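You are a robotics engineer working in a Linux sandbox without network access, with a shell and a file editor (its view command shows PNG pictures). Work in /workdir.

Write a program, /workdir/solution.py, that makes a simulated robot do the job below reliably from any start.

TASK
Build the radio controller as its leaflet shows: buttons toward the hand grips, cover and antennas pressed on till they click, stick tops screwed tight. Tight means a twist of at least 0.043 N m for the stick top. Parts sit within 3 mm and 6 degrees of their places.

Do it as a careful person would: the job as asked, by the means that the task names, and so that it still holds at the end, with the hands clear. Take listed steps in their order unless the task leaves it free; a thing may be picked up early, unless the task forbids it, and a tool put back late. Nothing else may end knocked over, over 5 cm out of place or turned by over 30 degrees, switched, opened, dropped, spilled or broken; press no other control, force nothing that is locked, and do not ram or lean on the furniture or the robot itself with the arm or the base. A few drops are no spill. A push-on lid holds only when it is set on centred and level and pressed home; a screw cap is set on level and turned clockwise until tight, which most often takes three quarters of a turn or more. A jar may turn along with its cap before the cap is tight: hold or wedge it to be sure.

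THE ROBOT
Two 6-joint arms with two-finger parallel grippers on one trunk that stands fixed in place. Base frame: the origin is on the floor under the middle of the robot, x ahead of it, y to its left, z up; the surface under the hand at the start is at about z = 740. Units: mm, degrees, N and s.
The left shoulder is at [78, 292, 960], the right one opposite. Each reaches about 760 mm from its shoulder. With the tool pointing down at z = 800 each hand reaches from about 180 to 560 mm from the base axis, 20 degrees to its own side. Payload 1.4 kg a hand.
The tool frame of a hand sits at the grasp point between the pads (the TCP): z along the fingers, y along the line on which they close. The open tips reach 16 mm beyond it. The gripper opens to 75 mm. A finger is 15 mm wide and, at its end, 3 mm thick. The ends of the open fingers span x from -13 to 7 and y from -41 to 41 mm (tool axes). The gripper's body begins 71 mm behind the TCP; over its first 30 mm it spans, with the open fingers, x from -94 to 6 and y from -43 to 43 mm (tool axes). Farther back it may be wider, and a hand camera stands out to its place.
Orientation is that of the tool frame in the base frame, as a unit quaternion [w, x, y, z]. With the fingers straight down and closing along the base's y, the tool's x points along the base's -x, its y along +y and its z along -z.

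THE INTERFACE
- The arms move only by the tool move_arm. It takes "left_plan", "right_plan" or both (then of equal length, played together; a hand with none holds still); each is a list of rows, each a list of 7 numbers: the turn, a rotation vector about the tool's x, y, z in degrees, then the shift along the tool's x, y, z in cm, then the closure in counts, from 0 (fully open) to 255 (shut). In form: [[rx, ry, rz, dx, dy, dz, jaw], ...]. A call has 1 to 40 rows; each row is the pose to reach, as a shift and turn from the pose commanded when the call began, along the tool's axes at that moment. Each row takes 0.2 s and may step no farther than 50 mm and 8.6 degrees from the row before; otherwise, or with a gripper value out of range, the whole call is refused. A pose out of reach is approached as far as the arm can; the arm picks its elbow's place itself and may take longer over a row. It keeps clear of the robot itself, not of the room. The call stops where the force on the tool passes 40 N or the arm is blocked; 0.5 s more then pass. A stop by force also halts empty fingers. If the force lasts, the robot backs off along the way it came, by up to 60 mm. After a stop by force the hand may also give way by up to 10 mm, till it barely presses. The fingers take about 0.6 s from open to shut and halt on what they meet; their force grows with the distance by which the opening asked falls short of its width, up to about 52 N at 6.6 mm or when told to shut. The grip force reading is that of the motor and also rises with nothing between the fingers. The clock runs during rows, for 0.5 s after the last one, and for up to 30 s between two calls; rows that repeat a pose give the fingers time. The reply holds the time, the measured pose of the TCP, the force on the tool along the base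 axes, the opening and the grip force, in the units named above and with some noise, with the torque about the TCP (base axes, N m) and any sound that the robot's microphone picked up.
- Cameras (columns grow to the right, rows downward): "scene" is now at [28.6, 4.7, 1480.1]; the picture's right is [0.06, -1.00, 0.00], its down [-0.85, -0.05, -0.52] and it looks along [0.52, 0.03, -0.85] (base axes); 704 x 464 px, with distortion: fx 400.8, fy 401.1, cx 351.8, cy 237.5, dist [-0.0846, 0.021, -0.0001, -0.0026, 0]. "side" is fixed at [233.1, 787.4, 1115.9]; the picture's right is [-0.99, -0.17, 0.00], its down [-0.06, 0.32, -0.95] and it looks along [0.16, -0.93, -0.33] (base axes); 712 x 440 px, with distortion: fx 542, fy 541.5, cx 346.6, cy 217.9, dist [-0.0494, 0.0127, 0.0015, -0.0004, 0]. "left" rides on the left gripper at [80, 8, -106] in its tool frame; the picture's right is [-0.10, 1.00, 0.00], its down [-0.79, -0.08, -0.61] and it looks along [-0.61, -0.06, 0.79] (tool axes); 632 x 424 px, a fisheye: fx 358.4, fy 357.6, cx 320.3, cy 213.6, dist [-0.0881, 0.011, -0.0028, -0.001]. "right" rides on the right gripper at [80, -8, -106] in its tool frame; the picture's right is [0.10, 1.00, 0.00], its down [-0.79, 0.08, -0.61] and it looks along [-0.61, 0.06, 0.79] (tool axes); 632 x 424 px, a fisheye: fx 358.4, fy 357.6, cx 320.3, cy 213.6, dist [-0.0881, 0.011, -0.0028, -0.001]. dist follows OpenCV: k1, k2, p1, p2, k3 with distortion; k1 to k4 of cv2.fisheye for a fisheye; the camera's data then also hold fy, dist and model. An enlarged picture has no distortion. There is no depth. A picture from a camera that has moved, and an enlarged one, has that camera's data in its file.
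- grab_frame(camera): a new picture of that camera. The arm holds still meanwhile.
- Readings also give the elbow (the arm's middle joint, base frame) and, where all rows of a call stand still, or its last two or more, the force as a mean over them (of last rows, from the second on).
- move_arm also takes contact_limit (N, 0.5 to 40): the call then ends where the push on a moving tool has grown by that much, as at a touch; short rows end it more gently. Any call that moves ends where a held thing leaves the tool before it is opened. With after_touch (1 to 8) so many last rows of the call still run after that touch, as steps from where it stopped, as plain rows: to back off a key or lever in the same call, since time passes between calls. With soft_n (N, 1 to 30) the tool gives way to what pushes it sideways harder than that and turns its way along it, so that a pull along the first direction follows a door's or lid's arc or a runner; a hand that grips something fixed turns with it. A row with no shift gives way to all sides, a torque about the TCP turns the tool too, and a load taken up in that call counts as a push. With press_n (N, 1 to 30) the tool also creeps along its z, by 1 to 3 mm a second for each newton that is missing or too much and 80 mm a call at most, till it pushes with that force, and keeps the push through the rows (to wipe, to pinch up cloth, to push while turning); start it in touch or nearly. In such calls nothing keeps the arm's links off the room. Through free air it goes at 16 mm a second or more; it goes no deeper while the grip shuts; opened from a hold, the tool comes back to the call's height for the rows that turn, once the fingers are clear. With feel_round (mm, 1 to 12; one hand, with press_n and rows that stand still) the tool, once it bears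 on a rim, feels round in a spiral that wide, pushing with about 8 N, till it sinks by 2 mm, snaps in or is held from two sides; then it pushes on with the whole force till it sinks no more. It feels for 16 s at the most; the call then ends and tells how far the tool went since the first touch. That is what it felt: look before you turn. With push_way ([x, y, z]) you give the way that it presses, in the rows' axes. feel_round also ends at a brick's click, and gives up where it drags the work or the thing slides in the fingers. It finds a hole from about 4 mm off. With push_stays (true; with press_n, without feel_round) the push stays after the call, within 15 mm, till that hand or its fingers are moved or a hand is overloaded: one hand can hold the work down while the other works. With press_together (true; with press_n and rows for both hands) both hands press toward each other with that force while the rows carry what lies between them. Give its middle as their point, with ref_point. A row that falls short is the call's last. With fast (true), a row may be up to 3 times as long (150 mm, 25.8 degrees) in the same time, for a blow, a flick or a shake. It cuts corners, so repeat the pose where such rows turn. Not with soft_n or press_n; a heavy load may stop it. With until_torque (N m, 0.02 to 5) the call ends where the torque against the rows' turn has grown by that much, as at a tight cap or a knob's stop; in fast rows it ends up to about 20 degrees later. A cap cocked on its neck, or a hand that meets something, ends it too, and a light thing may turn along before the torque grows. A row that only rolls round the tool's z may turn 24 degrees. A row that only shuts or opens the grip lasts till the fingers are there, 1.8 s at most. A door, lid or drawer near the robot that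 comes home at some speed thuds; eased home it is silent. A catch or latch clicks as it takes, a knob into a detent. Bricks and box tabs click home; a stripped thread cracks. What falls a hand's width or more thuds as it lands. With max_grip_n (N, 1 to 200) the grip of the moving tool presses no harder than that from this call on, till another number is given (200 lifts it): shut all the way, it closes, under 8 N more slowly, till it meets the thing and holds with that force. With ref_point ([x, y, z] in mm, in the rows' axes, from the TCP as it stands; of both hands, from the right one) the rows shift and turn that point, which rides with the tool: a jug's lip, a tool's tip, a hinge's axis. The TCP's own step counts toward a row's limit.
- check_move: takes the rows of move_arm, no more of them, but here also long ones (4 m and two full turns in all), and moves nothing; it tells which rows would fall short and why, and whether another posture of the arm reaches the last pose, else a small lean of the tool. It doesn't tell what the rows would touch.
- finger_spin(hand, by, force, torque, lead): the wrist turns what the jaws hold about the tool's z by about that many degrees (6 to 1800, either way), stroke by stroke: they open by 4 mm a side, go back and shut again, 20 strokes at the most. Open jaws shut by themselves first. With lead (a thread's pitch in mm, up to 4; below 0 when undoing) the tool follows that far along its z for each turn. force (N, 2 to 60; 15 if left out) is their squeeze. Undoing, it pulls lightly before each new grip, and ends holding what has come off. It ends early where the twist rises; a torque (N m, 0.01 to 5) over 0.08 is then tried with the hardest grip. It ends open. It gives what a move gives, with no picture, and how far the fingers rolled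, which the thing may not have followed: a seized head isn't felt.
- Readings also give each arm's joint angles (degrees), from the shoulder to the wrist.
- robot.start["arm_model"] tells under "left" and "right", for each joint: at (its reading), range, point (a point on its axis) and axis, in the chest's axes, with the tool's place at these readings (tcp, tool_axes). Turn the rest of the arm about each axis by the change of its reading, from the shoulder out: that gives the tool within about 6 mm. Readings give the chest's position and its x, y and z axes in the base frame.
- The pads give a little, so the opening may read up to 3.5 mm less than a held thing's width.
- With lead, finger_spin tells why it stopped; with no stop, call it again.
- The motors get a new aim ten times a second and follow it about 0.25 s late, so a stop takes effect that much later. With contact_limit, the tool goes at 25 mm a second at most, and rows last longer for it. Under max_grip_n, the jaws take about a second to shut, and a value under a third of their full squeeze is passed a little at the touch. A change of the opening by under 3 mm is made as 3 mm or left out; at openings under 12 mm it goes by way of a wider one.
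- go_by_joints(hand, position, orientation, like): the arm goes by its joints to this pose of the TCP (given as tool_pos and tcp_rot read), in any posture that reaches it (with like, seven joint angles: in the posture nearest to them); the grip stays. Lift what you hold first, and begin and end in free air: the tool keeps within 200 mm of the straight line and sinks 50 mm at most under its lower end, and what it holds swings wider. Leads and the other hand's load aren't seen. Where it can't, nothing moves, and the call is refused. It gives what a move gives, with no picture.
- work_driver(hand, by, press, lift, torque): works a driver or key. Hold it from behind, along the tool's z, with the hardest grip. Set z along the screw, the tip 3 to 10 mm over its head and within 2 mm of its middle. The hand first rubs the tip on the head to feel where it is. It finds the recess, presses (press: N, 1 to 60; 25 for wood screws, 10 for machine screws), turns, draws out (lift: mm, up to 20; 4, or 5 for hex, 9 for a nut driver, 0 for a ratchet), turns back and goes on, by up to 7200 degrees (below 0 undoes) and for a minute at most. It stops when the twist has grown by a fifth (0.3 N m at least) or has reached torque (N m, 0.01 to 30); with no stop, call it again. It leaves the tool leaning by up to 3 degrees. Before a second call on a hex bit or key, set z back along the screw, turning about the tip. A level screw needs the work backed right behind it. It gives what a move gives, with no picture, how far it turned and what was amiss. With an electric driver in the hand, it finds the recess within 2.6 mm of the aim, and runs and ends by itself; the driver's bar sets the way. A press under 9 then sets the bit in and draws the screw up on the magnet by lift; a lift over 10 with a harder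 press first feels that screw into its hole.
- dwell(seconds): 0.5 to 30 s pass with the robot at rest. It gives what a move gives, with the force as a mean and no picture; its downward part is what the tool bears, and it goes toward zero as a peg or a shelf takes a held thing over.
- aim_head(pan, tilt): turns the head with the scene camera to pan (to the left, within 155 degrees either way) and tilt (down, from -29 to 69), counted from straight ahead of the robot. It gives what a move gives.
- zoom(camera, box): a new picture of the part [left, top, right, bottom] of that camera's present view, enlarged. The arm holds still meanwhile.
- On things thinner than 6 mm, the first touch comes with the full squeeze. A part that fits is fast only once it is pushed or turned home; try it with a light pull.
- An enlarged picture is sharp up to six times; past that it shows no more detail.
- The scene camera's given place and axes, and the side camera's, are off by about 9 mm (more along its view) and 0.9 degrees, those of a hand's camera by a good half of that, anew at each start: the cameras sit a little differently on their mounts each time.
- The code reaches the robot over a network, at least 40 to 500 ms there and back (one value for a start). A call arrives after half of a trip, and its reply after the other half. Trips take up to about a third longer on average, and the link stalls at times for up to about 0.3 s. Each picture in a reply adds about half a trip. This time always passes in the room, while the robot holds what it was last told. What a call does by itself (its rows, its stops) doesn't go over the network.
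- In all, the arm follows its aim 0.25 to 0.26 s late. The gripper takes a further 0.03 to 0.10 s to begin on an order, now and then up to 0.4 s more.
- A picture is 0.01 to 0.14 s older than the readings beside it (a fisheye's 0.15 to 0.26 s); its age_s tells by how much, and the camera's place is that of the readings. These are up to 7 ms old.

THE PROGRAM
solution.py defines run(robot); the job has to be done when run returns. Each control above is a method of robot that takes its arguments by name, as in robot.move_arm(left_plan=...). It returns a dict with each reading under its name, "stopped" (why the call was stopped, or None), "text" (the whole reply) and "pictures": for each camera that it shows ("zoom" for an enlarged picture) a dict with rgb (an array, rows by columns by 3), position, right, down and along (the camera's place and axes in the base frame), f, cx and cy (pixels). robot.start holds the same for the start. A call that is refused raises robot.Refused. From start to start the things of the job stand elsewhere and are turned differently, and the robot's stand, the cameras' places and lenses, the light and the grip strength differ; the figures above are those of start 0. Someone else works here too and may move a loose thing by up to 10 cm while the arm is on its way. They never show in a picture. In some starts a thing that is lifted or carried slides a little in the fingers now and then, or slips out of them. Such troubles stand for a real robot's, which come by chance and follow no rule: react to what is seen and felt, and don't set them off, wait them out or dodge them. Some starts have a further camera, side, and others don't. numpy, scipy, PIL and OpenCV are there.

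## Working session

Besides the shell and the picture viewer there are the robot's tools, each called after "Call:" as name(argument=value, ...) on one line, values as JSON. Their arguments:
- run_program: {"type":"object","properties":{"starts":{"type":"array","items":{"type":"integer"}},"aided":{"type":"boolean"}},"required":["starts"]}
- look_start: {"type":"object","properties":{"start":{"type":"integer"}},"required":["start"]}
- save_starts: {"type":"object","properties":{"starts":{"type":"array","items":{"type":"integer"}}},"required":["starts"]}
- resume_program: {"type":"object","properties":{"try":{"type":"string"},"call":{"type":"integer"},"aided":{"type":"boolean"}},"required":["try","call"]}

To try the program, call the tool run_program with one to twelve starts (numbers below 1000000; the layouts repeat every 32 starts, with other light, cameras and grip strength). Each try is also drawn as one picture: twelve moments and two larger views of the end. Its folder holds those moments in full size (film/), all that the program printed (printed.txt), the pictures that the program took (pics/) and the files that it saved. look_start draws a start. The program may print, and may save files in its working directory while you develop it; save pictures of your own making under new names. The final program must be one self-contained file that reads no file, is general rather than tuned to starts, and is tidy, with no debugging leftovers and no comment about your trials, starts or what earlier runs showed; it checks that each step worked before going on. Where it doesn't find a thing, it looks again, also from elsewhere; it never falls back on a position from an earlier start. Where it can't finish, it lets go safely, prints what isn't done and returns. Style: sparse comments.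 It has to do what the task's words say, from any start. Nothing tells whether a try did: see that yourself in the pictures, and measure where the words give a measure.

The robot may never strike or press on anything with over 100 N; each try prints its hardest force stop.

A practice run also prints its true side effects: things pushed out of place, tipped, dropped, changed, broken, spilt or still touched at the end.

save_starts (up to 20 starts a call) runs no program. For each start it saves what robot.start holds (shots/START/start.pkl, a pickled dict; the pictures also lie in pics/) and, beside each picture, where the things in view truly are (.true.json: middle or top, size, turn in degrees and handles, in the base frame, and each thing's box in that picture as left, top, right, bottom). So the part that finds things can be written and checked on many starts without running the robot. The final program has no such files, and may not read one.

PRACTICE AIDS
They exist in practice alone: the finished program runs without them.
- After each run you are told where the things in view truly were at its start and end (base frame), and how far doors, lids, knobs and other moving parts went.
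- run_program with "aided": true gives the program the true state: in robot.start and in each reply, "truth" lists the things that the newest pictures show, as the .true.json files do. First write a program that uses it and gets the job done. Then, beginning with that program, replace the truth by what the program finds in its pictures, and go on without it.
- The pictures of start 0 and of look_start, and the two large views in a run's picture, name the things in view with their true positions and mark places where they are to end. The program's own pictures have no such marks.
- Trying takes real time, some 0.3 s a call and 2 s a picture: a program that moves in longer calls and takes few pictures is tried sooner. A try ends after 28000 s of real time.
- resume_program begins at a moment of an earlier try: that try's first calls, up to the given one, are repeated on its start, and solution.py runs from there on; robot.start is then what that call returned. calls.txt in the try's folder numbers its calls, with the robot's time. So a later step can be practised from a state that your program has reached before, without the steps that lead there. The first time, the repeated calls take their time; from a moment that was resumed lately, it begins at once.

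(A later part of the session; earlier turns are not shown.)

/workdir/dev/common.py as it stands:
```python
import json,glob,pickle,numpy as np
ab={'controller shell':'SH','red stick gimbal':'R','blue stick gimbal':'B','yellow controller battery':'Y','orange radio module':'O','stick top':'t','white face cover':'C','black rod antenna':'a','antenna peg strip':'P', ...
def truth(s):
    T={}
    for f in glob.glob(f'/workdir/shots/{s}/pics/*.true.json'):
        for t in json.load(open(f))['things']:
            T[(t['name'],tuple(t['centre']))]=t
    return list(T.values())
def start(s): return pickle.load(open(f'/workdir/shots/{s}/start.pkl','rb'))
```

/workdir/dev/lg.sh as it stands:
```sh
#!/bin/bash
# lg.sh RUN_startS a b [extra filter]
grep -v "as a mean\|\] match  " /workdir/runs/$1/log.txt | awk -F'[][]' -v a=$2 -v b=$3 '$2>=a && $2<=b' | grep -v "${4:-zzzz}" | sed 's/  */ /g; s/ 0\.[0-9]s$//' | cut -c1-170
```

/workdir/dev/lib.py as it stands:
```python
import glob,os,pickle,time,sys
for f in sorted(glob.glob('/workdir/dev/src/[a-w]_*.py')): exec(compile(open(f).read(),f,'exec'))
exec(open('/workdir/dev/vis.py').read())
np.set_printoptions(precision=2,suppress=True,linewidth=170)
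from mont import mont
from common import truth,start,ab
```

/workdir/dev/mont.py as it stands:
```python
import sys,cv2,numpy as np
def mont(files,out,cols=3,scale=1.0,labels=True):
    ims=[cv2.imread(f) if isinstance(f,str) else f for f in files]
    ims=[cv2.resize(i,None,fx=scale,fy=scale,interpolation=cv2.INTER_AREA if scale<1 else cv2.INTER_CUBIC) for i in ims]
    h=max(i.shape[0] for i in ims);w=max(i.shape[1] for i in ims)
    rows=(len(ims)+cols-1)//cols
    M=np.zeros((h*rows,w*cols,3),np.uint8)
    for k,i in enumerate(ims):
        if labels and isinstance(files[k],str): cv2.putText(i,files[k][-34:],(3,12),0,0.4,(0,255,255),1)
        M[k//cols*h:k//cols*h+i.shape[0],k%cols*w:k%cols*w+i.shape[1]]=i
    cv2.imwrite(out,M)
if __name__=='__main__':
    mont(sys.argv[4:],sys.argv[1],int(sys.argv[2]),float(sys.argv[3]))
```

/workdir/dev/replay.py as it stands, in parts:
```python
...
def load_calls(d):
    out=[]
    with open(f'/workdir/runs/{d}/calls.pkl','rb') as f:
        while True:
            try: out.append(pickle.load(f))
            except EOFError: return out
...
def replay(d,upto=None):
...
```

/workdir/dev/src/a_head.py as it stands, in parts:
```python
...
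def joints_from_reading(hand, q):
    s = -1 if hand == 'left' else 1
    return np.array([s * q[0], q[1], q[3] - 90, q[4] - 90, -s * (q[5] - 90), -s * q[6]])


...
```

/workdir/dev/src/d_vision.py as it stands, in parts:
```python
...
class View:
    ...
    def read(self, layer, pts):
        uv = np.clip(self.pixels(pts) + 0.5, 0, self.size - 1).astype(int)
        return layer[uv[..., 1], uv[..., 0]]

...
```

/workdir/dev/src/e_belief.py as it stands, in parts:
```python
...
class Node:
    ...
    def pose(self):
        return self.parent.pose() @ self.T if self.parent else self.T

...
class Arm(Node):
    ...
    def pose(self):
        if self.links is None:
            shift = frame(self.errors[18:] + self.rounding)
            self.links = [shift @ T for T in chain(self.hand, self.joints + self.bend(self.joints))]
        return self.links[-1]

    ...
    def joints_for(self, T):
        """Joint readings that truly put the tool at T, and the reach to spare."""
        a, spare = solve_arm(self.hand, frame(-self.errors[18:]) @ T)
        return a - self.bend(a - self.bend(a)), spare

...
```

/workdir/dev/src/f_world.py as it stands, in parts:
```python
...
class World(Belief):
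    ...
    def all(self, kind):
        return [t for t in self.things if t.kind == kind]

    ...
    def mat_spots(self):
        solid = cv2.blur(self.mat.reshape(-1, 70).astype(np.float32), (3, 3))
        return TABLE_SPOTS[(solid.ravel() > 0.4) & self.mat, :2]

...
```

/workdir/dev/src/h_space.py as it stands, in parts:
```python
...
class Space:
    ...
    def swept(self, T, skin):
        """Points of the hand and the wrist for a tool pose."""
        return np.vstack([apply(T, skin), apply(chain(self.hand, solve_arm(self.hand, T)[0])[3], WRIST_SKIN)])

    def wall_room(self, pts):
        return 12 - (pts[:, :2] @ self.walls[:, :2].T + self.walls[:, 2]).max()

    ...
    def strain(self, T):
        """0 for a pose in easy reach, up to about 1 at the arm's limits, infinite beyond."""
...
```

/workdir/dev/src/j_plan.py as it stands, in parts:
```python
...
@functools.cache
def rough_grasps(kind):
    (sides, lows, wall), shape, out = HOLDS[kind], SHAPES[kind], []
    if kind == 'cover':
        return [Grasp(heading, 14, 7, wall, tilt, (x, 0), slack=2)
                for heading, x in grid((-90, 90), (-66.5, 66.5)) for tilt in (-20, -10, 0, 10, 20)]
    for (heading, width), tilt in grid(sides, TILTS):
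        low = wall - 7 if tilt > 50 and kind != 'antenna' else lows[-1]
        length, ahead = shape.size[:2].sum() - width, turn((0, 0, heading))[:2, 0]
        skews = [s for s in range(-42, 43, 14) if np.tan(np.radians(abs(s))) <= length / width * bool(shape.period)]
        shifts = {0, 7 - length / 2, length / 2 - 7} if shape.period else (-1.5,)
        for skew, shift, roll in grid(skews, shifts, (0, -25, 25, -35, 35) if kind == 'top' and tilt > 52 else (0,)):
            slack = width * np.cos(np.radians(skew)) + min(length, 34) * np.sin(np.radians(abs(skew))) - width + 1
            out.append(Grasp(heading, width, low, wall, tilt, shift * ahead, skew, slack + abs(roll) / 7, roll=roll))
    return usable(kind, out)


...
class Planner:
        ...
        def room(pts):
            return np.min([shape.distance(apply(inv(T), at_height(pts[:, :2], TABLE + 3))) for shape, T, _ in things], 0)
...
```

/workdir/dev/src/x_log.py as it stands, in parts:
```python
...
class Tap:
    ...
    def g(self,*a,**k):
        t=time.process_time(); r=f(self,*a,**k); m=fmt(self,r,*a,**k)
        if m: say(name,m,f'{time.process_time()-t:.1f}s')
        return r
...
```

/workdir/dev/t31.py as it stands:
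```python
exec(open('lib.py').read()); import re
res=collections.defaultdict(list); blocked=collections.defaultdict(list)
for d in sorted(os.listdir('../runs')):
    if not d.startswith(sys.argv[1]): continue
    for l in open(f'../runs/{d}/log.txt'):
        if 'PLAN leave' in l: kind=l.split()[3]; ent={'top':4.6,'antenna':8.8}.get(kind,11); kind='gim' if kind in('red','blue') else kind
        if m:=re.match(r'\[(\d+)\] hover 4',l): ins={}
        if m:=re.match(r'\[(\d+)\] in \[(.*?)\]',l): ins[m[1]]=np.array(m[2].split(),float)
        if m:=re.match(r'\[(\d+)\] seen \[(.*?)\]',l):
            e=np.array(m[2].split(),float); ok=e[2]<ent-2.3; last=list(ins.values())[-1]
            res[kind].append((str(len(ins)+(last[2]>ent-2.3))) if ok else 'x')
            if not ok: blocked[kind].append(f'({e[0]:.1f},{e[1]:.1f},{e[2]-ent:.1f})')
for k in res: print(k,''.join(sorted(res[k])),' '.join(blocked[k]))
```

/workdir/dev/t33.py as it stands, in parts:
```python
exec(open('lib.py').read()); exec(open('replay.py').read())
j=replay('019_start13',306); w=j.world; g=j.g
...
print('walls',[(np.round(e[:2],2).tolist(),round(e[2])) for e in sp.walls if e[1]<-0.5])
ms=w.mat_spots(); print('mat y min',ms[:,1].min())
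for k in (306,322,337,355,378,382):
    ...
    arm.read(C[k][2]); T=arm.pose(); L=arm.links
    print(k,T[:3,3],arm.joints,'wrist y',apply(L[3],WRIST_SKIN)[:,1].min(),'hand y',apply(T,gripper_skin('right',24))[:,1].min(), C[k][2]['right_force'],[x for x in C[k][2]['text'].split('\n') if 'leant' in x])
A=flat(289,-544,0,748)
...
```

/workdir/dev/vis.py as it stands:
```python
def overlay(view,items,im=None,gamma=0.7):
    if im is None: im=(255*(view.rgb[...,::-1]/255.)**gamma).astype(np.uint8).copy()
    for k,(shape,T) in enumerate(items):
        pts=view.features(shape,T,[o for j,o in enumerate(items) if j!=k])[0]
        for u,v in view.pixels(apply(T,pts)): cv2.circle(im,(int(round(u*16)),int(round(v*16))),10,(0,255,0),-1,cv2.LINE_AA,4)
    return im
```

```bash
cd /workdir; dev/lg.sh 019_start13 533 576 "track " | head -60; dev/lg.sh 019_start28 108 114; grep "battery" runs/019_start28/log.txt | grep -v match | head; grep "PLAN take top" runs/019_start20/log.txt
```

```text
[533] RESULT top [-0.54 0.21 -4.15 0.12 0.12 -0. ] True True True
[535] identify antenna False [ 289.27 -545.55 748. ] yaw -0.1 lean 0.0
[535] scan scene missing ['antenna'] leaflet 0.95
[537] identify antenna False [ 289.27 -545.55 748. ] yaw -0.1 lean 0.0
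[538] identify antenna False [ 289.27 -545.55 748. ] yaw -0.1 lean 0.0
[539] identify antenna False [ 289.27 -545.55 748. ] yaw -0.1 lean 0.0
[539] scan right missing ['antenna'] leaflet 0.95
[541] identify antenna False [ 289.27 -545.55 748. ] yaw -0.1 lean 0.0
[542] identify antenna False [ 289.27 -545.55 748. ] yaw -0.1 lean 0.0
[543] identify antenna False [ 289.27 -545.55 748. ] yaw -0.1 lean 0.0
[544] identify antenna False [ 289.27 -545.55 748. ] yaw -0.1 lean 0.0
[544] scan left missing ['antenna'] leaflet 0.95
[544] plan False
[544] plan False
[546] identify antenna False [ 289.27 -545.55 748. ] yaw -0.1 lean 0.0
[547] identify antenna False [ 289.27 -545.55 748. ] yaw -0.1 lean 0.0
[547] scan scene missing ['antenna'] leaflet 0.95
[549] identify antenna False [ 289.27 -545.55 748. ] yaw -0.1 lean 0.0
[550] identify antenna False [ 289.27 -545.55 748. ] yaw -0.1 lean 0.0
[551] identify antenna False [ 289.27 -545.55 748. ] yaw -0.1 lean 0.0
[551] scan right missing ['antenna'] leaflet 0.95
[553] identify antenna False [ 289.27 -545.55 748. ] yaw -0.1 lean 0.0
[554] identify antenna False [ 289.27 -545.55 748. ] yaw -0.1 lean 0.0
[555] identify antenna False [ 289.27 -545.55 748. ] yaw -0.1 lean 0.0
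[556] identify antenna False [ 289.27 -545.55 748. ] yaw -0.1 lean 0.0
[556] scan left missing ['antenna'] leaflet 0.95
[558] identify antenna False [ 289.27 -545.55 748. ] yaw -0.1 lean 0.0
[559] identify antenna False [ 289.27 -545.55 748. ] yaw -0.1 lean 0.0
[559] scan side missing ['antenna'] leaflet 0.95
[559] route right to [ 237.44 -490.04 900. ] n25 top 900
[560] NOTE move_arm ['stops so far: 4']
[561] NOTE move_arm ['stops so far: 4']
[563] any_pose antenna [ 289.27 -545.55 765. ] e0.12 c0.00 seen0.28
[564] any_pose antenna [ 122.72 -567.55 755. ] e0.07 c0.00 seen1.00
[565] any_pose antenna [ 322.61 -376.64 755. ] e0.63 c0.78 seen0.46 1.1s
[566] any_pose antenna [ 338.68 -344.83 755. ] e0.62 c1.00 seen0.26
[566] find_fallen right antenna False [ 289.27 -545.55 748. ] yaw -0.1 lean 0.0 3.5s
[567] identify antenna False [ 289.27 -545.55 748. ] yaw -0.1 lean 0.0
[568] identify antenna False [ 289.27 -545.55 748. ] yaw -0.1 lean 0.0
[569] identify antenna False [ 289.27 -545.55 748. ] yaw -0.1 lean 0.0
[570] identify antenna False [ 289.27 -545.55 748. ] yaw -0.1 lean 0.0
[570] scan right missing ['antenna'] leaflet 0.95 4.0s
[572] any_pose antenna [ 289.27 -545.55 765. ] e0.87 c0.88 seen0.79
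[573] any_pose antenna [ 299.03 -512.06 755. ] e0.88 c0.98 seen0.98
[574] any_pose antenna [ 376.27 -535.54 755. ] e0.81 c1.00 seen0.84
[575] any_pose antenna [ 377.05 -578.78 755. ] e0.81 c1.00 seen0.85
[575] find_fallen scene antenna True [ 287.67 -495.34 740.01] yaw -0.0 lean 0.0 2.4s
[575] scan scene missing [] leaflet 0.95 2.4s
[575] TROUBLE there is no way to get hold of the top
[576] scan scene missing [] leaflet 0.95
[576] plan False
[576] plan False
[576] plan False
[576] plan False
[112] track shell e0.89 c1.00 seen1.02 [ 352.01 -140.69 740.03] yaw -94.2 lean 0.0
[112] track red e0.96 c1.00 seen0.41 [355.83 -94.65 744.89] yaw -4.2 lean 0.1
[112] track blue e0.92 c1.00 seen0.89 [ 348.56 -186.16 744.54] yaw -94.2 lean 0.2
[112] RESULT blue [-0.31 -0.29 -0.4 0.02 0.17 -0.07] True True False
[113] scan scene missing [] leaflet 1.16
[113] plan False
[113] plan False
[113] plan False
[113] plan False
[113] plan False
[113] plan False
[113] plan False
[113] plan False
[114] scan scene missing [] leaflet 1.16
[114] TROUBLE there is no way to get hold of the battery
[8] identify battery True [ 186.4  -439.04  739.99] yaw 157.4 lean 0.0 0.1s
[114] TROUBLE there is no way to get hold of the battery
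[116] TROUBLE there is no way to get hold of the battery
[118] TROUBLE there is no way to get hold of the battery
[203] PLAN take top right -30 15 0 True 1.8255095764151494 1.1445292153123618
[332] PLAN take top right 56 15 4.571428571428571 False 6.718231963436541 6.375714162296414
[358] PLAN take top right 56 15 1.0 False 4.361125393817508 3.3130230700383625
[382] PLAN take top left 0 15 0 True 0.07185185600562144 0.0718617545131883
```

```bash
cd /workdir/dev; cat > t34.py <<'E'
exec(open('lib.py').read()); exec(open('replay.py').read())
j=replay('019_start28',113); w=j.world; g=j.g
part=w.all('battery')[0]
print('arm err',w.arms['right'].errors.round(1))
print('mat y min',w.mat_spots()[:,1].min())
pl=g['Planner'](w,part,[t for t in w.things if t.kind in('antenna','top')])
sp=pl.spaces['right']; import collections
cnt=collections.Counter()
for gr in g['rough_grasps']('battery'):
    for tw in pl.twists:
        T=part.pose()@tw@gr.T
        if sp.strain(T)<np.inf:
            pts=sp.swept(T,g['gripper_skin']('right',gr.width+gr.slack+3.5))
            print(gr.tilt,gr.width,gr.skew,'strain %.1f wall %.0f room %.1f'%(sp.strain(T),sp.wall_room(pts),sp.room(pts,sp.things)),sp.arm.joints_for(T)[0].round())
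E
OMP_NUM_THREADS=2 python3 t34.py 2>&1 | tail -42
```

```text
arm err [ 0.4  0.3  0.4  0.5 -2.8 -1.4 -0.   0.1  0.  -0.  -0.  -0.  -0.1  0.2 -0.   0.  -0.1  0.   5.6  4.2  2.4]
mat y min -480.0
-35 30 -14 strain 0.1 wall -120 room -119.5 [-45.  47.  18. -32.  -2.   8.]
-35 30 0 strain 0.4 wall -83 room -83.3 [-41.  44.  25. -37.  -7.  16.]
-35 30 0 strain 0.0 wall -89 room -88.7 [-40.  46.  20. -34.  -7.  15.]
-35 30 14 strain 0.0 wall -49 room -49.0 [-36.  43.  28. -40. -12.  24.]
-35 30 14 strain 0.9 wall -44 room -43.5 [-36.  41.  33. -43. -12.  24.]
-35 30 14 strain 0.0 wall -55 room -54.6 [-35.  44.  24. -37. -12.  23.]
-35 30 28 strain 0.0 wall -13 room -13.1 [-30.  40.  33. -45. -17.  32.]
-35 30 28 strain 0.7 wall -7 room -7.4 [-31.  38.  38. -48. -17.  32.]
-35 30 28 strain 0.0 wall -19 room -18.9 [-30.  42.  29. -42. -16.  31.]
-35 30 42 strain 0.2 wall -2 room -4.6 [-25.  37.  40. -51. -21.  40.]
-35 30 42 strain 0.0 wall -7 room -7.4 [-25.  39.  35. -49. -21.  40.]
-30 30 -14 strain 0.1 wall -116 room -116.4 [-46.  43.  22. -37.  -1.   9.]
-30 30 0 strain 0.4 wall -82 room -82.0 [-42.  40.  28. -41.  -6.  17.]
-30 30 0 strain 0.0 wall -87 room -87.3 [-41.  42.  24. -39.  -6.  17.]
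-30 30 14 strain 0.0 wall -50 room -49.5 [-36.  38.  32. -44. -10.  25.]
-30 30 14 strain 0.9 wall -44 room -44.1 [-37.  36.  36. -47. -11.  26.]
-30 30 14 strain 0.0 wall -55 room -55.0 [-36.  40.  28. -42. -10.  25.]
-30 30 28 strain 0.0 wall -16 room -15.6 [-31.  36.  37. -49. -14.  34.]
-30 30 28 strain 0.6 wall -10 room -10.0 [-32.  34.  41. -51. -15.  34.]
-30 30 28 strain 0.0 wall -21 room -21.3 [-31.  38.  32. -46. -14.  33.]
-30 30 42 strain 0.2 wall -2 room -2.3 [-27.  33.  42. -55. -18.  43.]
-30 30 42 strain 0.0 wall -8 room -7.8 [-27.  35.  38. -52. -18.  43.]
-24 30 -14 strain 0.2 wall -112 room -111.8 [-46.  38.  27. -42.  -1.   9.]
-24 30 0 strain 0.3 wall -80 room -79.6 [-42.  35.  33. -46.  -5.  19.]
-24 30 0 strain 0.0 wall -85 room -84.9 [-41.  37.  29. -44.  -4.  18.]
-24 30 14 strain 0.3 wall -50 room -49.7 [-37.  33.  36. -49.  -8.  27.]
-24 30 14 strain 0.8 wall -44 room -44.3 [-38.  31.  40. -52.  -9.  28.]
-24 30 14 strain 0.0 wall -55 room -55.1 [-37.  35.  32. -47.  -8.  27.]
-24 30 28 strain 0.4 wall -18 room -18.4 [-33.  31.  40. -53. -12.  36.]
-24 30 28 strain 0.6 wall -13 room -12.9 [-33.  29.  45. -56. -12.  37.]
-24 30 28 strain 0.0 wall -24 room -24.1 [-32.  33.  36. -51. -11.  36.]
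-24 30 42 strain 0.4 wall -6 room -6.3 [-28.  28.  46. -58. -15.  46.]
-24 30 42 strain 0.0 wall -8 room -8.0 [-28.  30.  42. -56. -15.  46.]
```

```bash
cd /workdir; dev/lg.sh 019_start20 339 358 "route\|scan" | head -24; echo; grep -B7 "do not get round" runs/019_start27/log.txt runs/019_start30/log.txt -h | grep -v "match\|as a mean" | grep "before\|TROUBLE" | cut -c1-150;  grep "PLAN take top\|STROKES" runs/019_start27/log.txt runs/019_start30/log.txt -h | cut -c1-100; echo; grep -n "not home" runs/019_start21/log.txt
```

```text
[339] track top e0.80 c1.00 seen1.00 [722.55 -22.1 740. ] yaw 45.0 lean 0.0
[341] track top e0.82 c1.00 seen1.00 [722.57 -22.34 740. ] yaw 45.0 lean 0.0
[343] track top e0.86 c1.00 seen1.00 [723.08 -21.9 740. ] yaw 45.0 lean 0.0
[343] before grip [-2.03 -1.02 -1.25 0.03 -0.35 -0.14]
[344] before grip [ 1.13 -0.64 -0.23 0.04 0.16 0.15]
[347] track top e0.88 c1.00 seen0.73 [728.23 -28.95 760.82] yaw 45.0 lean 23.9
[347] held [ -0.3 -4.13 0.3 -12.69 -1.53 20.37] 13.4 4.571428571428571
[347] plan False 1.3s
[347] PLAN leave top False False 0 [723.08 -21.9 740. ]
[350] track top e0.86 c1.00 seen0.71 [713.42 -24.68 763.22] yaw 44.7 lean 0.2
[356] track top e0.82 c1.00 seen1.00 [716.38 -23.43 740. ] yaw 45.0 lean 0.0
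[358] track antenna e0.93 c0.80 seen0.69 [560.25 -69.92 747.97] yaw -0.0 lean 0.0
[358] plan True 2.3s
[358] PLAN take top right 56 15 1.0 False 4.361125393817508 3.3130230700383625

[241] before grip [-3.26 -0.12 -1.36 -0.06 -0.48  0.04]
[242] before grip [ 1.93  0.09  0.95 -0.02  0.22  0.01]
[243] TROUBLE the fingers do not get round the top
[379] before grip [-53.04   3.74  -9.8   -0.63  -7.25   1.58]
[380] before grip [-53.16   4.97  -8.21  -0.98  -7.59   1.81]
[381] TROUBLE the fingers do not get round the top
[392] before grip [-40.13   2.64  -7.87  -0.63  -5.1    1.18]
[393] before grip [-40.92   3.51  -7.5   -0.65  -5.49   1.28]
[394] TROUBLE the fingers do not get round the top
[233] PLAN take top right 30 15 0 True 0.5229761727062552 1.132391753810312
[246] PLAN take top right 30 15 0 True 0.7789729665282945 1.1324141638995573
[278] STROKES left 23 150 1.6509782804491204
[385] PLAN take top right -12 15 0 True 0.14716670392130946 0.17861322551224254
[418] STROKES right 30 150 1.6085712118318114
[240] PLAN take top left 0 15 0 True 0.07185185195256114 0.07185287511260748
[274] STROKES left 0 210 1.0004400386087655
[369] PLAN take top right 54 15 0 False 1.8427847009594847 1.604806138572282
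[384] PLAN take top right 54 15 0 False 2.552101147984518 1.604806138572282
[397] PLAN take top right 54 15 0 False 2.1623527432766734 1.604806138572282
[420] PLAN take top right 0 15 0 True 0.07185185525161807 0.07185439263083758
[451] STROKES left 8 210 1.025715011406912

593:[432] TROUBLE the top of the blue stick is not home yet
```

```bash
cd /workdir; cat > dev/t35.py <<'E'
# t35.py RUN: twists per top
import sys,re,glob
for f in sorted(glob.glob(f'/workdir/runs/{sys.argv[1]}_*/log.txt')):
    cur=None
    for l in open(f):
        p=l.split()
        if len(p)<2: continue
        if p[1]=='STROKES': cur=[]; head=f"{f.split('/')[-2][9:]} {p[2][0]}{p[3]} sw{p[4]}"
        elif p[1]=='stroke': cur.append((int(p[2]),float(p[3]),float(p[4])))
        elif p[1] in('RESULT','TROUBLE') and cur:
            k=next((i for i,c in enumerate(cur) if c[2]<=0.9),len(cur))
            print(head,'free',' '.join(f'{100*c[1]:.0f}' for c in cur[:k]),'|',cur[min(k,len(cur)-1)][0],' '.join(f'{100*c[1]:.0f}' for c in cur[k:]),'| end',cur[-1][0],cur[-1][2]); cur=None
E
python3 dev/t35.py 019; cd dev; python3 t31.py 019 | tail -22
```

```text
13 r0 sw210 free -2 -1 5 5 -0 4 1 3 2 | 2100 3 13 11 14 | end 2325 0.1
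19 l0 sw210 free 4 3 2 4 2 3 5 | 1680 3 2 1 3 2 3 2 14 13 13 | end 2355 -0.86
19 l0 sw210 free 5 4 4 -0 1 3 | 1470 3 2 4 3 3 -0 1 2 -1 6 8 9 11 10 | end 2445 -0.5
20 l8 sw210 free 2 1 -1 0 6 2 2 | 1680 1 2 4 -1 2 14 10 8 | end 2340 0.14
20 l0 sw210 free 5 2 -0 2 6 2 2 1 6 | 2100 9 13 10 | end 2250 0.29
21 l0 sw210 free 3 6 5 -1 4 0 1 -1 2 | 2100 4 15 14 15 | end 2325 0.29
21 l8 sw210 free 1 5 5 2 5 4 1 5 | 1890 7 3 3 8 11 15 12 | end 2340 0.23
22 l0 sw210 free 6 2 5 4 2 4 4 3 | 1890 5 2 4 5 10 13 14 | end 2340 0.3
22 l0 sw210 free 2 4 4 2 2 2 1 -1 | 1890 2 4 3 3 11 10 13 | end 2340 -0.03
26 l0 sw210 free 2 -1 2 4 2 6 4 1 | 1890 4 4 6 3 10 9 13 | end 2340 0.66
26 l0 sw210 free 6 3 2 4 2 1 4 | 1680 2 4 8 2 2 1 5 8 8 9 | end 2355 -0.38
27 l23 sw150 free 3 3 9 5 4 2 3 -2 3 3 4 3 -1 | 2100 6 17 14 13 | end 2325 0.3
27 r30 sw150 free -0 8 3 0 2 2 3 4 3 8 2 5 | 1950 3 3 4 14 13 18 | end 2325 0.3
29 l0 sw210 free 4 4 -3 1 4 1 2 | 1680 5 2 3 5 1 5 4 14 11 12 | end 2355 -0.3
29 l36 sw120 free 1 7 6 5 2 6 6 5 2 2 1 2 2 10 4 3 | 2040 6 4 19 19 12 | end 2340 0.47
30 l0 sw210 free 4 3 3 1 4 4 -0 | 1680 4 6 5 4 5 9 10 11 | end 2340 -0.42
30 l8 sw210 free -1 2 3 5 5 4 | 1470 1 0 7 2 2 4 4 3 1 2 11 12 12 | end 2370 -0.84
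7 l8 sw210 free 3 0 5 4 3 3 -1 | 1680 4 4 3 -1 -0 1 3 14 11 16 | end 2355 -0.56
7 l30 sw150 free 4 1 2 4 2 1 4 5 4 3 4 2 | 1950 4 5 5 9 10 13 | end 2325 0.32
gim 111111111111111111111113x (2.1,-1.1,-0.5)
battery 1111111122 
module 1111112223 
cover 1111111111 
top 1111111111111122233xxx (-1.6,-1.3,-0.8) (-0.1,-0.6,-2.1) (0.8,-0.1,-1.6)
antenna 1111111111111122333xxxxxx (-2.2,-0.9,-1.5) (1.3,1.2,3.7) (1.1,-2.6,4.2) (-0.0,-0.5,3.9) (1.9,-1.2,2.8) (4.2,2.1,-0.1)
```

```bash
cd /workdir; dev/lg.sh 019_start30 369 381 "scan\|plan " ; dev/lg.sh 019_start21 420 436 "track \(shell\|red\|blue\|module\|cover\)"; cd dev; cat > jt.py <<'E'
# jt.py run a b: joints per move call
exec(open('lib.py').read()); exec(open('replay.py').read())
C=load_calls(sys.argv[1])
for k in range(int(sys.argv[2]),int(sys.argv[3])+1):
    n,a,r=C[k]
    if n=='move_arm' and not isinstance(r,str):
        h='right' if 'right_plan' in a else 'left'
        print(k,h[0],len(a[h+'_plan']),r['t'],r[h+'_tool_pos'],joints_from_reading(h,r[h+'_joint angles']),r[h+'_finger_gap'],r[h+'_force'],np.round(a[h+'_plan'][-1][:6],1))
E
python3 jt.py 019_start30 370 383
```

```text
[369] PLAN take top right 54 15 0 False 1.8427847009594847 1.604806138572282
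[369] route left to [272.5 356.94 970. ] n28 top 970
[371] route right to [687.5 -27.64 794.09] n21 top 969
[375] track top e0.79 c1.00 seen1.00 [693.51 -25.82 739.99] yaw 15.0 lean 0.0
[377] track top e0.78 c1.00 seen1.00 [693.27 -25.1 739.99] yaw 15.0 lean 0.0
[379] track top e0.78 c1.00 seen1.00 [693.66 -24.78 739.99] yaw 15.0 lean 0.0
[379] before grip [-53.04 3.74 -9.8 -0.63 -7.25 1.58]
[380] before grip [-53.16 4.97 -8.21 -0.98 -7.59 1.81]
[381] TROUBLE the fingers do not get round the top
[421] track top e0.77 c1.00 seen0.60 [427.37 114.22 795.19] yaw 165.2 lean 0.3
[421] hover 4 [ 0.53 -0.61 9.76 0.14 -0.13 0. ]
[422] in [-0.3 -0.18 1.27 0.21 -0.06 0. ] [-1.8 -0.2 -0.4]
[422] in [-0.3 -0.18 1.27 0.21 -0.06 0. ] [-1.8 -0.2 -0.4]
[423] track top e0.75 c1.00 seen0.61 [427.46 113.75 786.1 ] yaw 165.2 lean 0.6
[423] seen [ 0.54 -0.4 0.67 0.43 -0.27 -0. ]
[425] press 4 [-3. -6.9 3.9] [ 0.67 -0.34 -0.64 -0.22 0.19 -0. ]
[427] track top e0.77 c1.00 seen0.61 [427.25 113.97 785.1 ] yaw 164.9 lean 0.3
[427] depth [ 0.25 -0.43 -0.33 -0.01 0.33 0. ]
[432] track top e0.87 c1.00 seen1.00 [426.65 113.03 784.49] yaw 164.9 lean 4.6
[432] RESULT top [ 1.57 0.12 -0.89 0.85 -4.49 -0. ] True False False
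[432] TROUBLE the top of the blue stick is not home yet
[436] track antenna e0.92 c0.80 seen1.00 [529.41 18.82 748. ] yaw -0.0 lean 0.0
370 l 25 544.5 [269.1, 360.2, 970.4] [ 17.1  -5.5  21.5 -19.6  -1.6  -1. ] 23.7 [-0.1, 0.4, -1.3] [  -5.9    4.1 -165.     3.5  -31.8  -16.4]
371 l 1 545.3 [269.1, 360.2, 970.4] [ 17.1  -5.5  21.5 -19.6  -1.6  -1.1] 23.7 [0.8, -0.8, -0.6] [0. 0. 0. 0. 0. 0.]
372 r 20 550.1 [688.7, -21.1, 813.7] [ 25.1  69.6 -39.  -88.1  -6.8  -7. ] 25.2 [-5.1, -1.5, 1.6] [ -8.2 -53.4 -15.  -39.2  27.7  19.1]
373 r 1 550.9 [688.5, -20.7, 813.9] [ 25.2  69.5 -39.  -88.1  -6.8  -7. ] 25.2 [-1.1, -0.8, 2.3] [0. 0. 0. 0. 0. 0.]
376 r 4 552.8 [694.1, -17.4, 813.5] [ 25.2  70.5 -39.1 -91.1  -6.9  -6.9] 25.2 [-7.0, -3.5, 4.4] [ 0.1  0.6 -0.5  1.7 -0.1  0.9]
378 r 6 554.9 [703.9, -12.3, 815.2] [ 25.3  72.2 -40.4 -94.8  -7.2  -7.2] 25.2 [-0.8, -0.8, 5.6] [-0.   0.2 -0.1  1.7  0.1  1.2]
380 r 7 557.1 [704.9, -10.8, 814.6] [ 25.3  72.5 -40.7 -95.2  -6.9  -7.4] 25.2 [-2.2, -0.9, 6.6] [-0.2  1.4 -0.2  1.   0.   0.1]
381 r 7 559.0 [705.1, -10.7, 814.8] [ 25.4  72.6 -40.9 -95.1  -7.2  -7.5] 25.2 [0.4, -0.1, 5.4] [ 0.4  0.4 -0.1  0.3 -0.2  0. ]
382 r 5 560.7 [706.5, -11.1, 817.3] [ 25.3  72.6 -41.3 -94.9  -7.3  -7.6] 25.2 [-6.3, -3.1, 2.5] [-1.  -8.1  2.  -5.9  0.5 -0.9]
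383 r 2 561.6 [704.3, -13.0, 817.5] [ 25.3  72.4 -41.9 -92.8  -7.3  -7.7] 25.2 [-3.6, -2.4, 0.7] [ 0.1 -0.6  0.2 -1.9  0.1 -0.7]
```

```bash
cd /workdir/dev; sed -n '/^class Shape/,$p' src/b_shapes.py | sed -n '1,14p;/def solid/,$p'; grep -n "^[A-Z_, ]* = " src/c_models.py | head -12; grep -n "def shell_shape" -A26 src/c_models.py
```

```text
class Shape:
    """Edge points, coloured spots and convex bodies of a thing, with its foot at z = 0."""

    def __init__(self, size, period, pitch):
        self.size, self.period, self.pitch = np.array(size, float), period, pitch
        self.radius = norm(self.size) / 2
        self.middle = np.array([0, 0, size[2] / 2])
        self.lying = frame((0, size[2] / 2, size[1] / 2), turn((90, 0, 0)))
        self.edges = np.zeros((0, 14))
        self.spots, self.solids, self.voids = {}, [], []

    def edge(self, a, b, n1, n2, inner=1.0, outer=1.0):
        """`outer` weighs the edge where it is an outline, `inner` where both its faces show."""
        pts = along(np.array(a, float), np.array(b, float), self.pitch)
    def solid(self, outline, z0, z1, top=None):
        self.solids.append(convex(outline, z0, outline if top is None else top, z1) - [0, 0, 0, 0.15])

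    def void(self, outline, z0, z1):
        self.voids.append(convex(outline, z0, outline, z1) + [0, 0, 0, 0.15])

    def paint(self, colour, outline, z, wall=False):
        pts = at_height(np.array(outline, float), z)
        normals = np.tile(UP, (len(pts), 1))
        if wall:
            normals = np.repeat(wall_normals(pts, pts + UP), 3, 0)
            step = np.roll(pts, -1, 0) - pts
            pts = (pts[:, None] + step[:, None] * np.array([0.15, 0.5, 0.85])[:, None]).reshape(-1, 3)
        self.spots[colour] = np.vstack([self.spots.get(colour, np.zeros((0, 6))), np.c_[pts, normals]])

    def distance(self, pts):
        return np.min([(pts @ body[:, :3].T - body[:, 3]).max(1) for body in self.solids], 0)

    def box_distance(self, pts):
        return (np.abs(pts - self.middle) - self.size / 2).max(1)

    def skin(self):
        """Points all over the thing's bounding box."""
        pts = np.array(list(itertools.product(*(np.linspace(-d, d, 2 + int(d / 6)) for d in self.size / 2)))) + self.middle
        return pts[self.box_distance(pts) > -1]

    def heights(self, T):
        return apply(T, self.edges[:, :3])[:, 2]

    def hides(self, eye, pts):
        gaps = [ray_spans(v, eye, pts) for v in self.voids]
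        depth = np.zeros(len(pts))
        for body in self.solids:
            t0, t1 = ray_spans(body, eye, pts)
            depth += np.maximum(t1 - t0, 0) - sum(np.maximum(np.minimum(t1, b) - np.maximum(t0, a), 0) for a, b in gaps)
        return depth * norm(pts - eye) > 0.1

    def outline(self, eye):
        """Edge points, tangents and weights that show from eye."""
        e = self.edges
        sight = unit(eye - e[:, :3])
        first, second = (sight * e[:, 6:9]).sum(1) > 0, (sight * e[:, 9:12]).sum(1) > 0
        weight = np.where(first & second, e[:, 12], np.where(first | second, e[:, 13], 0))
        keep = np.flatnonzero(weight > 0)
        keep = keep[~self.hides(eye, e[keep, :3])]
        return e[keep, :3], e[keep, 3:6], weight[keep]

    def spots_from(self, eye):
        out = {}
        for colour, s in self.spots.items():
            pts = s[(unit(eye - s[:, :3]) * s[:, 3:]).sum(1) > 0.2, :3]
            out[colour] = pts[~self.hides(eye, pts)]
        return out
3:DECK, FLOOR = 15.9, 4.9
4:SHOULDER, STEM_TIP, THREAD, PITCH = 36.2, 45.0, 4.2, 0.7
5:POCKETS = {'red': (-46, 0), 'blue': (46, 0), 'battery': (0, 0), 'module': (0, 43)}
6:PEGS = ((-54, 43), (54, 43))
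8:HUES = {'red': (358, 11, 18, 0.22, 0.5), 'orange': (20, 10, 17, 0.3, 0.6), 'yellow': (46, 10, 17, 0.26, 0.55),
137:FINGER = np.array([(16, -5, 2.84), (-1.1, -23, 5.8), (-20, -52, 15.0), (-42, -100, 29.0)])
138:FINGER_EDGE, TIP = 6.3, 16.0
176:FINGER_SKIN = np.vstack([fence(span(np.interp(-z, -FINGER[:, 0], FINGER[:, 1]), FINGER_EDGE,
179:BODY_SKIN = np.vstack([at_height(grid(np.linspace(-95, 6, 11), np.linspace(-45, 45, 11)), -42),
183:CAMERA_SKIN = {hand: apply(frame((90, 9 * side, -120), turn((0, 0, 5.7 * side)) @ turn((0, -37.5, 0))),
198:WRIST_OUTLINE = oblong(138, 72, 28, 31)[np.arange(28) % 7 % 3 == 0]
199:WRIST_SKIN = np.vstack([fence(WRIST_OUTLINE, z, 30) for z in (-104, -45)] + [at_height(circle(40, n=10), 20)])
16:def shell_shape():
17-    s = Shape((160, 124, 25), 360, 2.0)
18-    half = np.vstack([arc(33, -42.8, 7, 90, 0), arc(58.3, -43.6, 18.3, 180, 270),
19-                      arc(61.7, -43.6, 18.3, 270, 360), arc(63.5, 39.5, 16.5, 0, 90)])
20-    rim = np.vstack([half, half[::-1] * [-1, 1]])
21-    s.mark(rim, DECK)
22-    s.loft([(rim, 0, 0, 0.3), (rim, FLOOR, 0.3, 0), (rim, DECK, 0, 0)], sides=0.3)
23-    s.paint('any', grid((-72, 72), (-45, -15, 15, 40)) + grid((-55, -36, 36, 55), (-31, 50)), DECK)
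24-    s.solid(oblong(160, 91.8, 16.5, 0, 10.1), 0, DECK)
25-    for x, y in PEGS:
26-        s.solid(oblong(40, 56, 18.3, np.sign(x) * 60, -33.9), 0, DECK)
27-        s.loft([(circle(3, x, y, 24), DECK, 1, 1), (circle(3, x, y, 24), 22.3, 0, 1), (circle(2.1, x, y, 24), 24.7, 0, 1)])
28-        s.solid(circle(3, x, y, 8), DECK, 24)
29-    for name, size in (('red', (40.5, 40.5)), ('blue', (40.5, 40.5)), ('battery', (30.5, 46.5)), ('module', (44.4, 14.4))):
30-        mouth = oblong(*size, 0, *POCKETS[name])
31-        s.mark(mouth, DECK)
32-        s.void(mouth, FLOOR, DECK + 1)
33-        if name in HUES:
34-            s.mark(mouth, FLOOR)
35-            s.paint(name, np.vstack([circle(16, *POCKETS[name], 12), circle(8, *POCKETS[name], 6)]), FLOOR)
36-    return s
37-
38-
39-def block_shape(size, height, corner, colour, period, foot=1.2):
40-    s = Shape(size, period, 1.5)
41-    w, h = size[:2]
42-    rim = oblong(w, h, corner)
```

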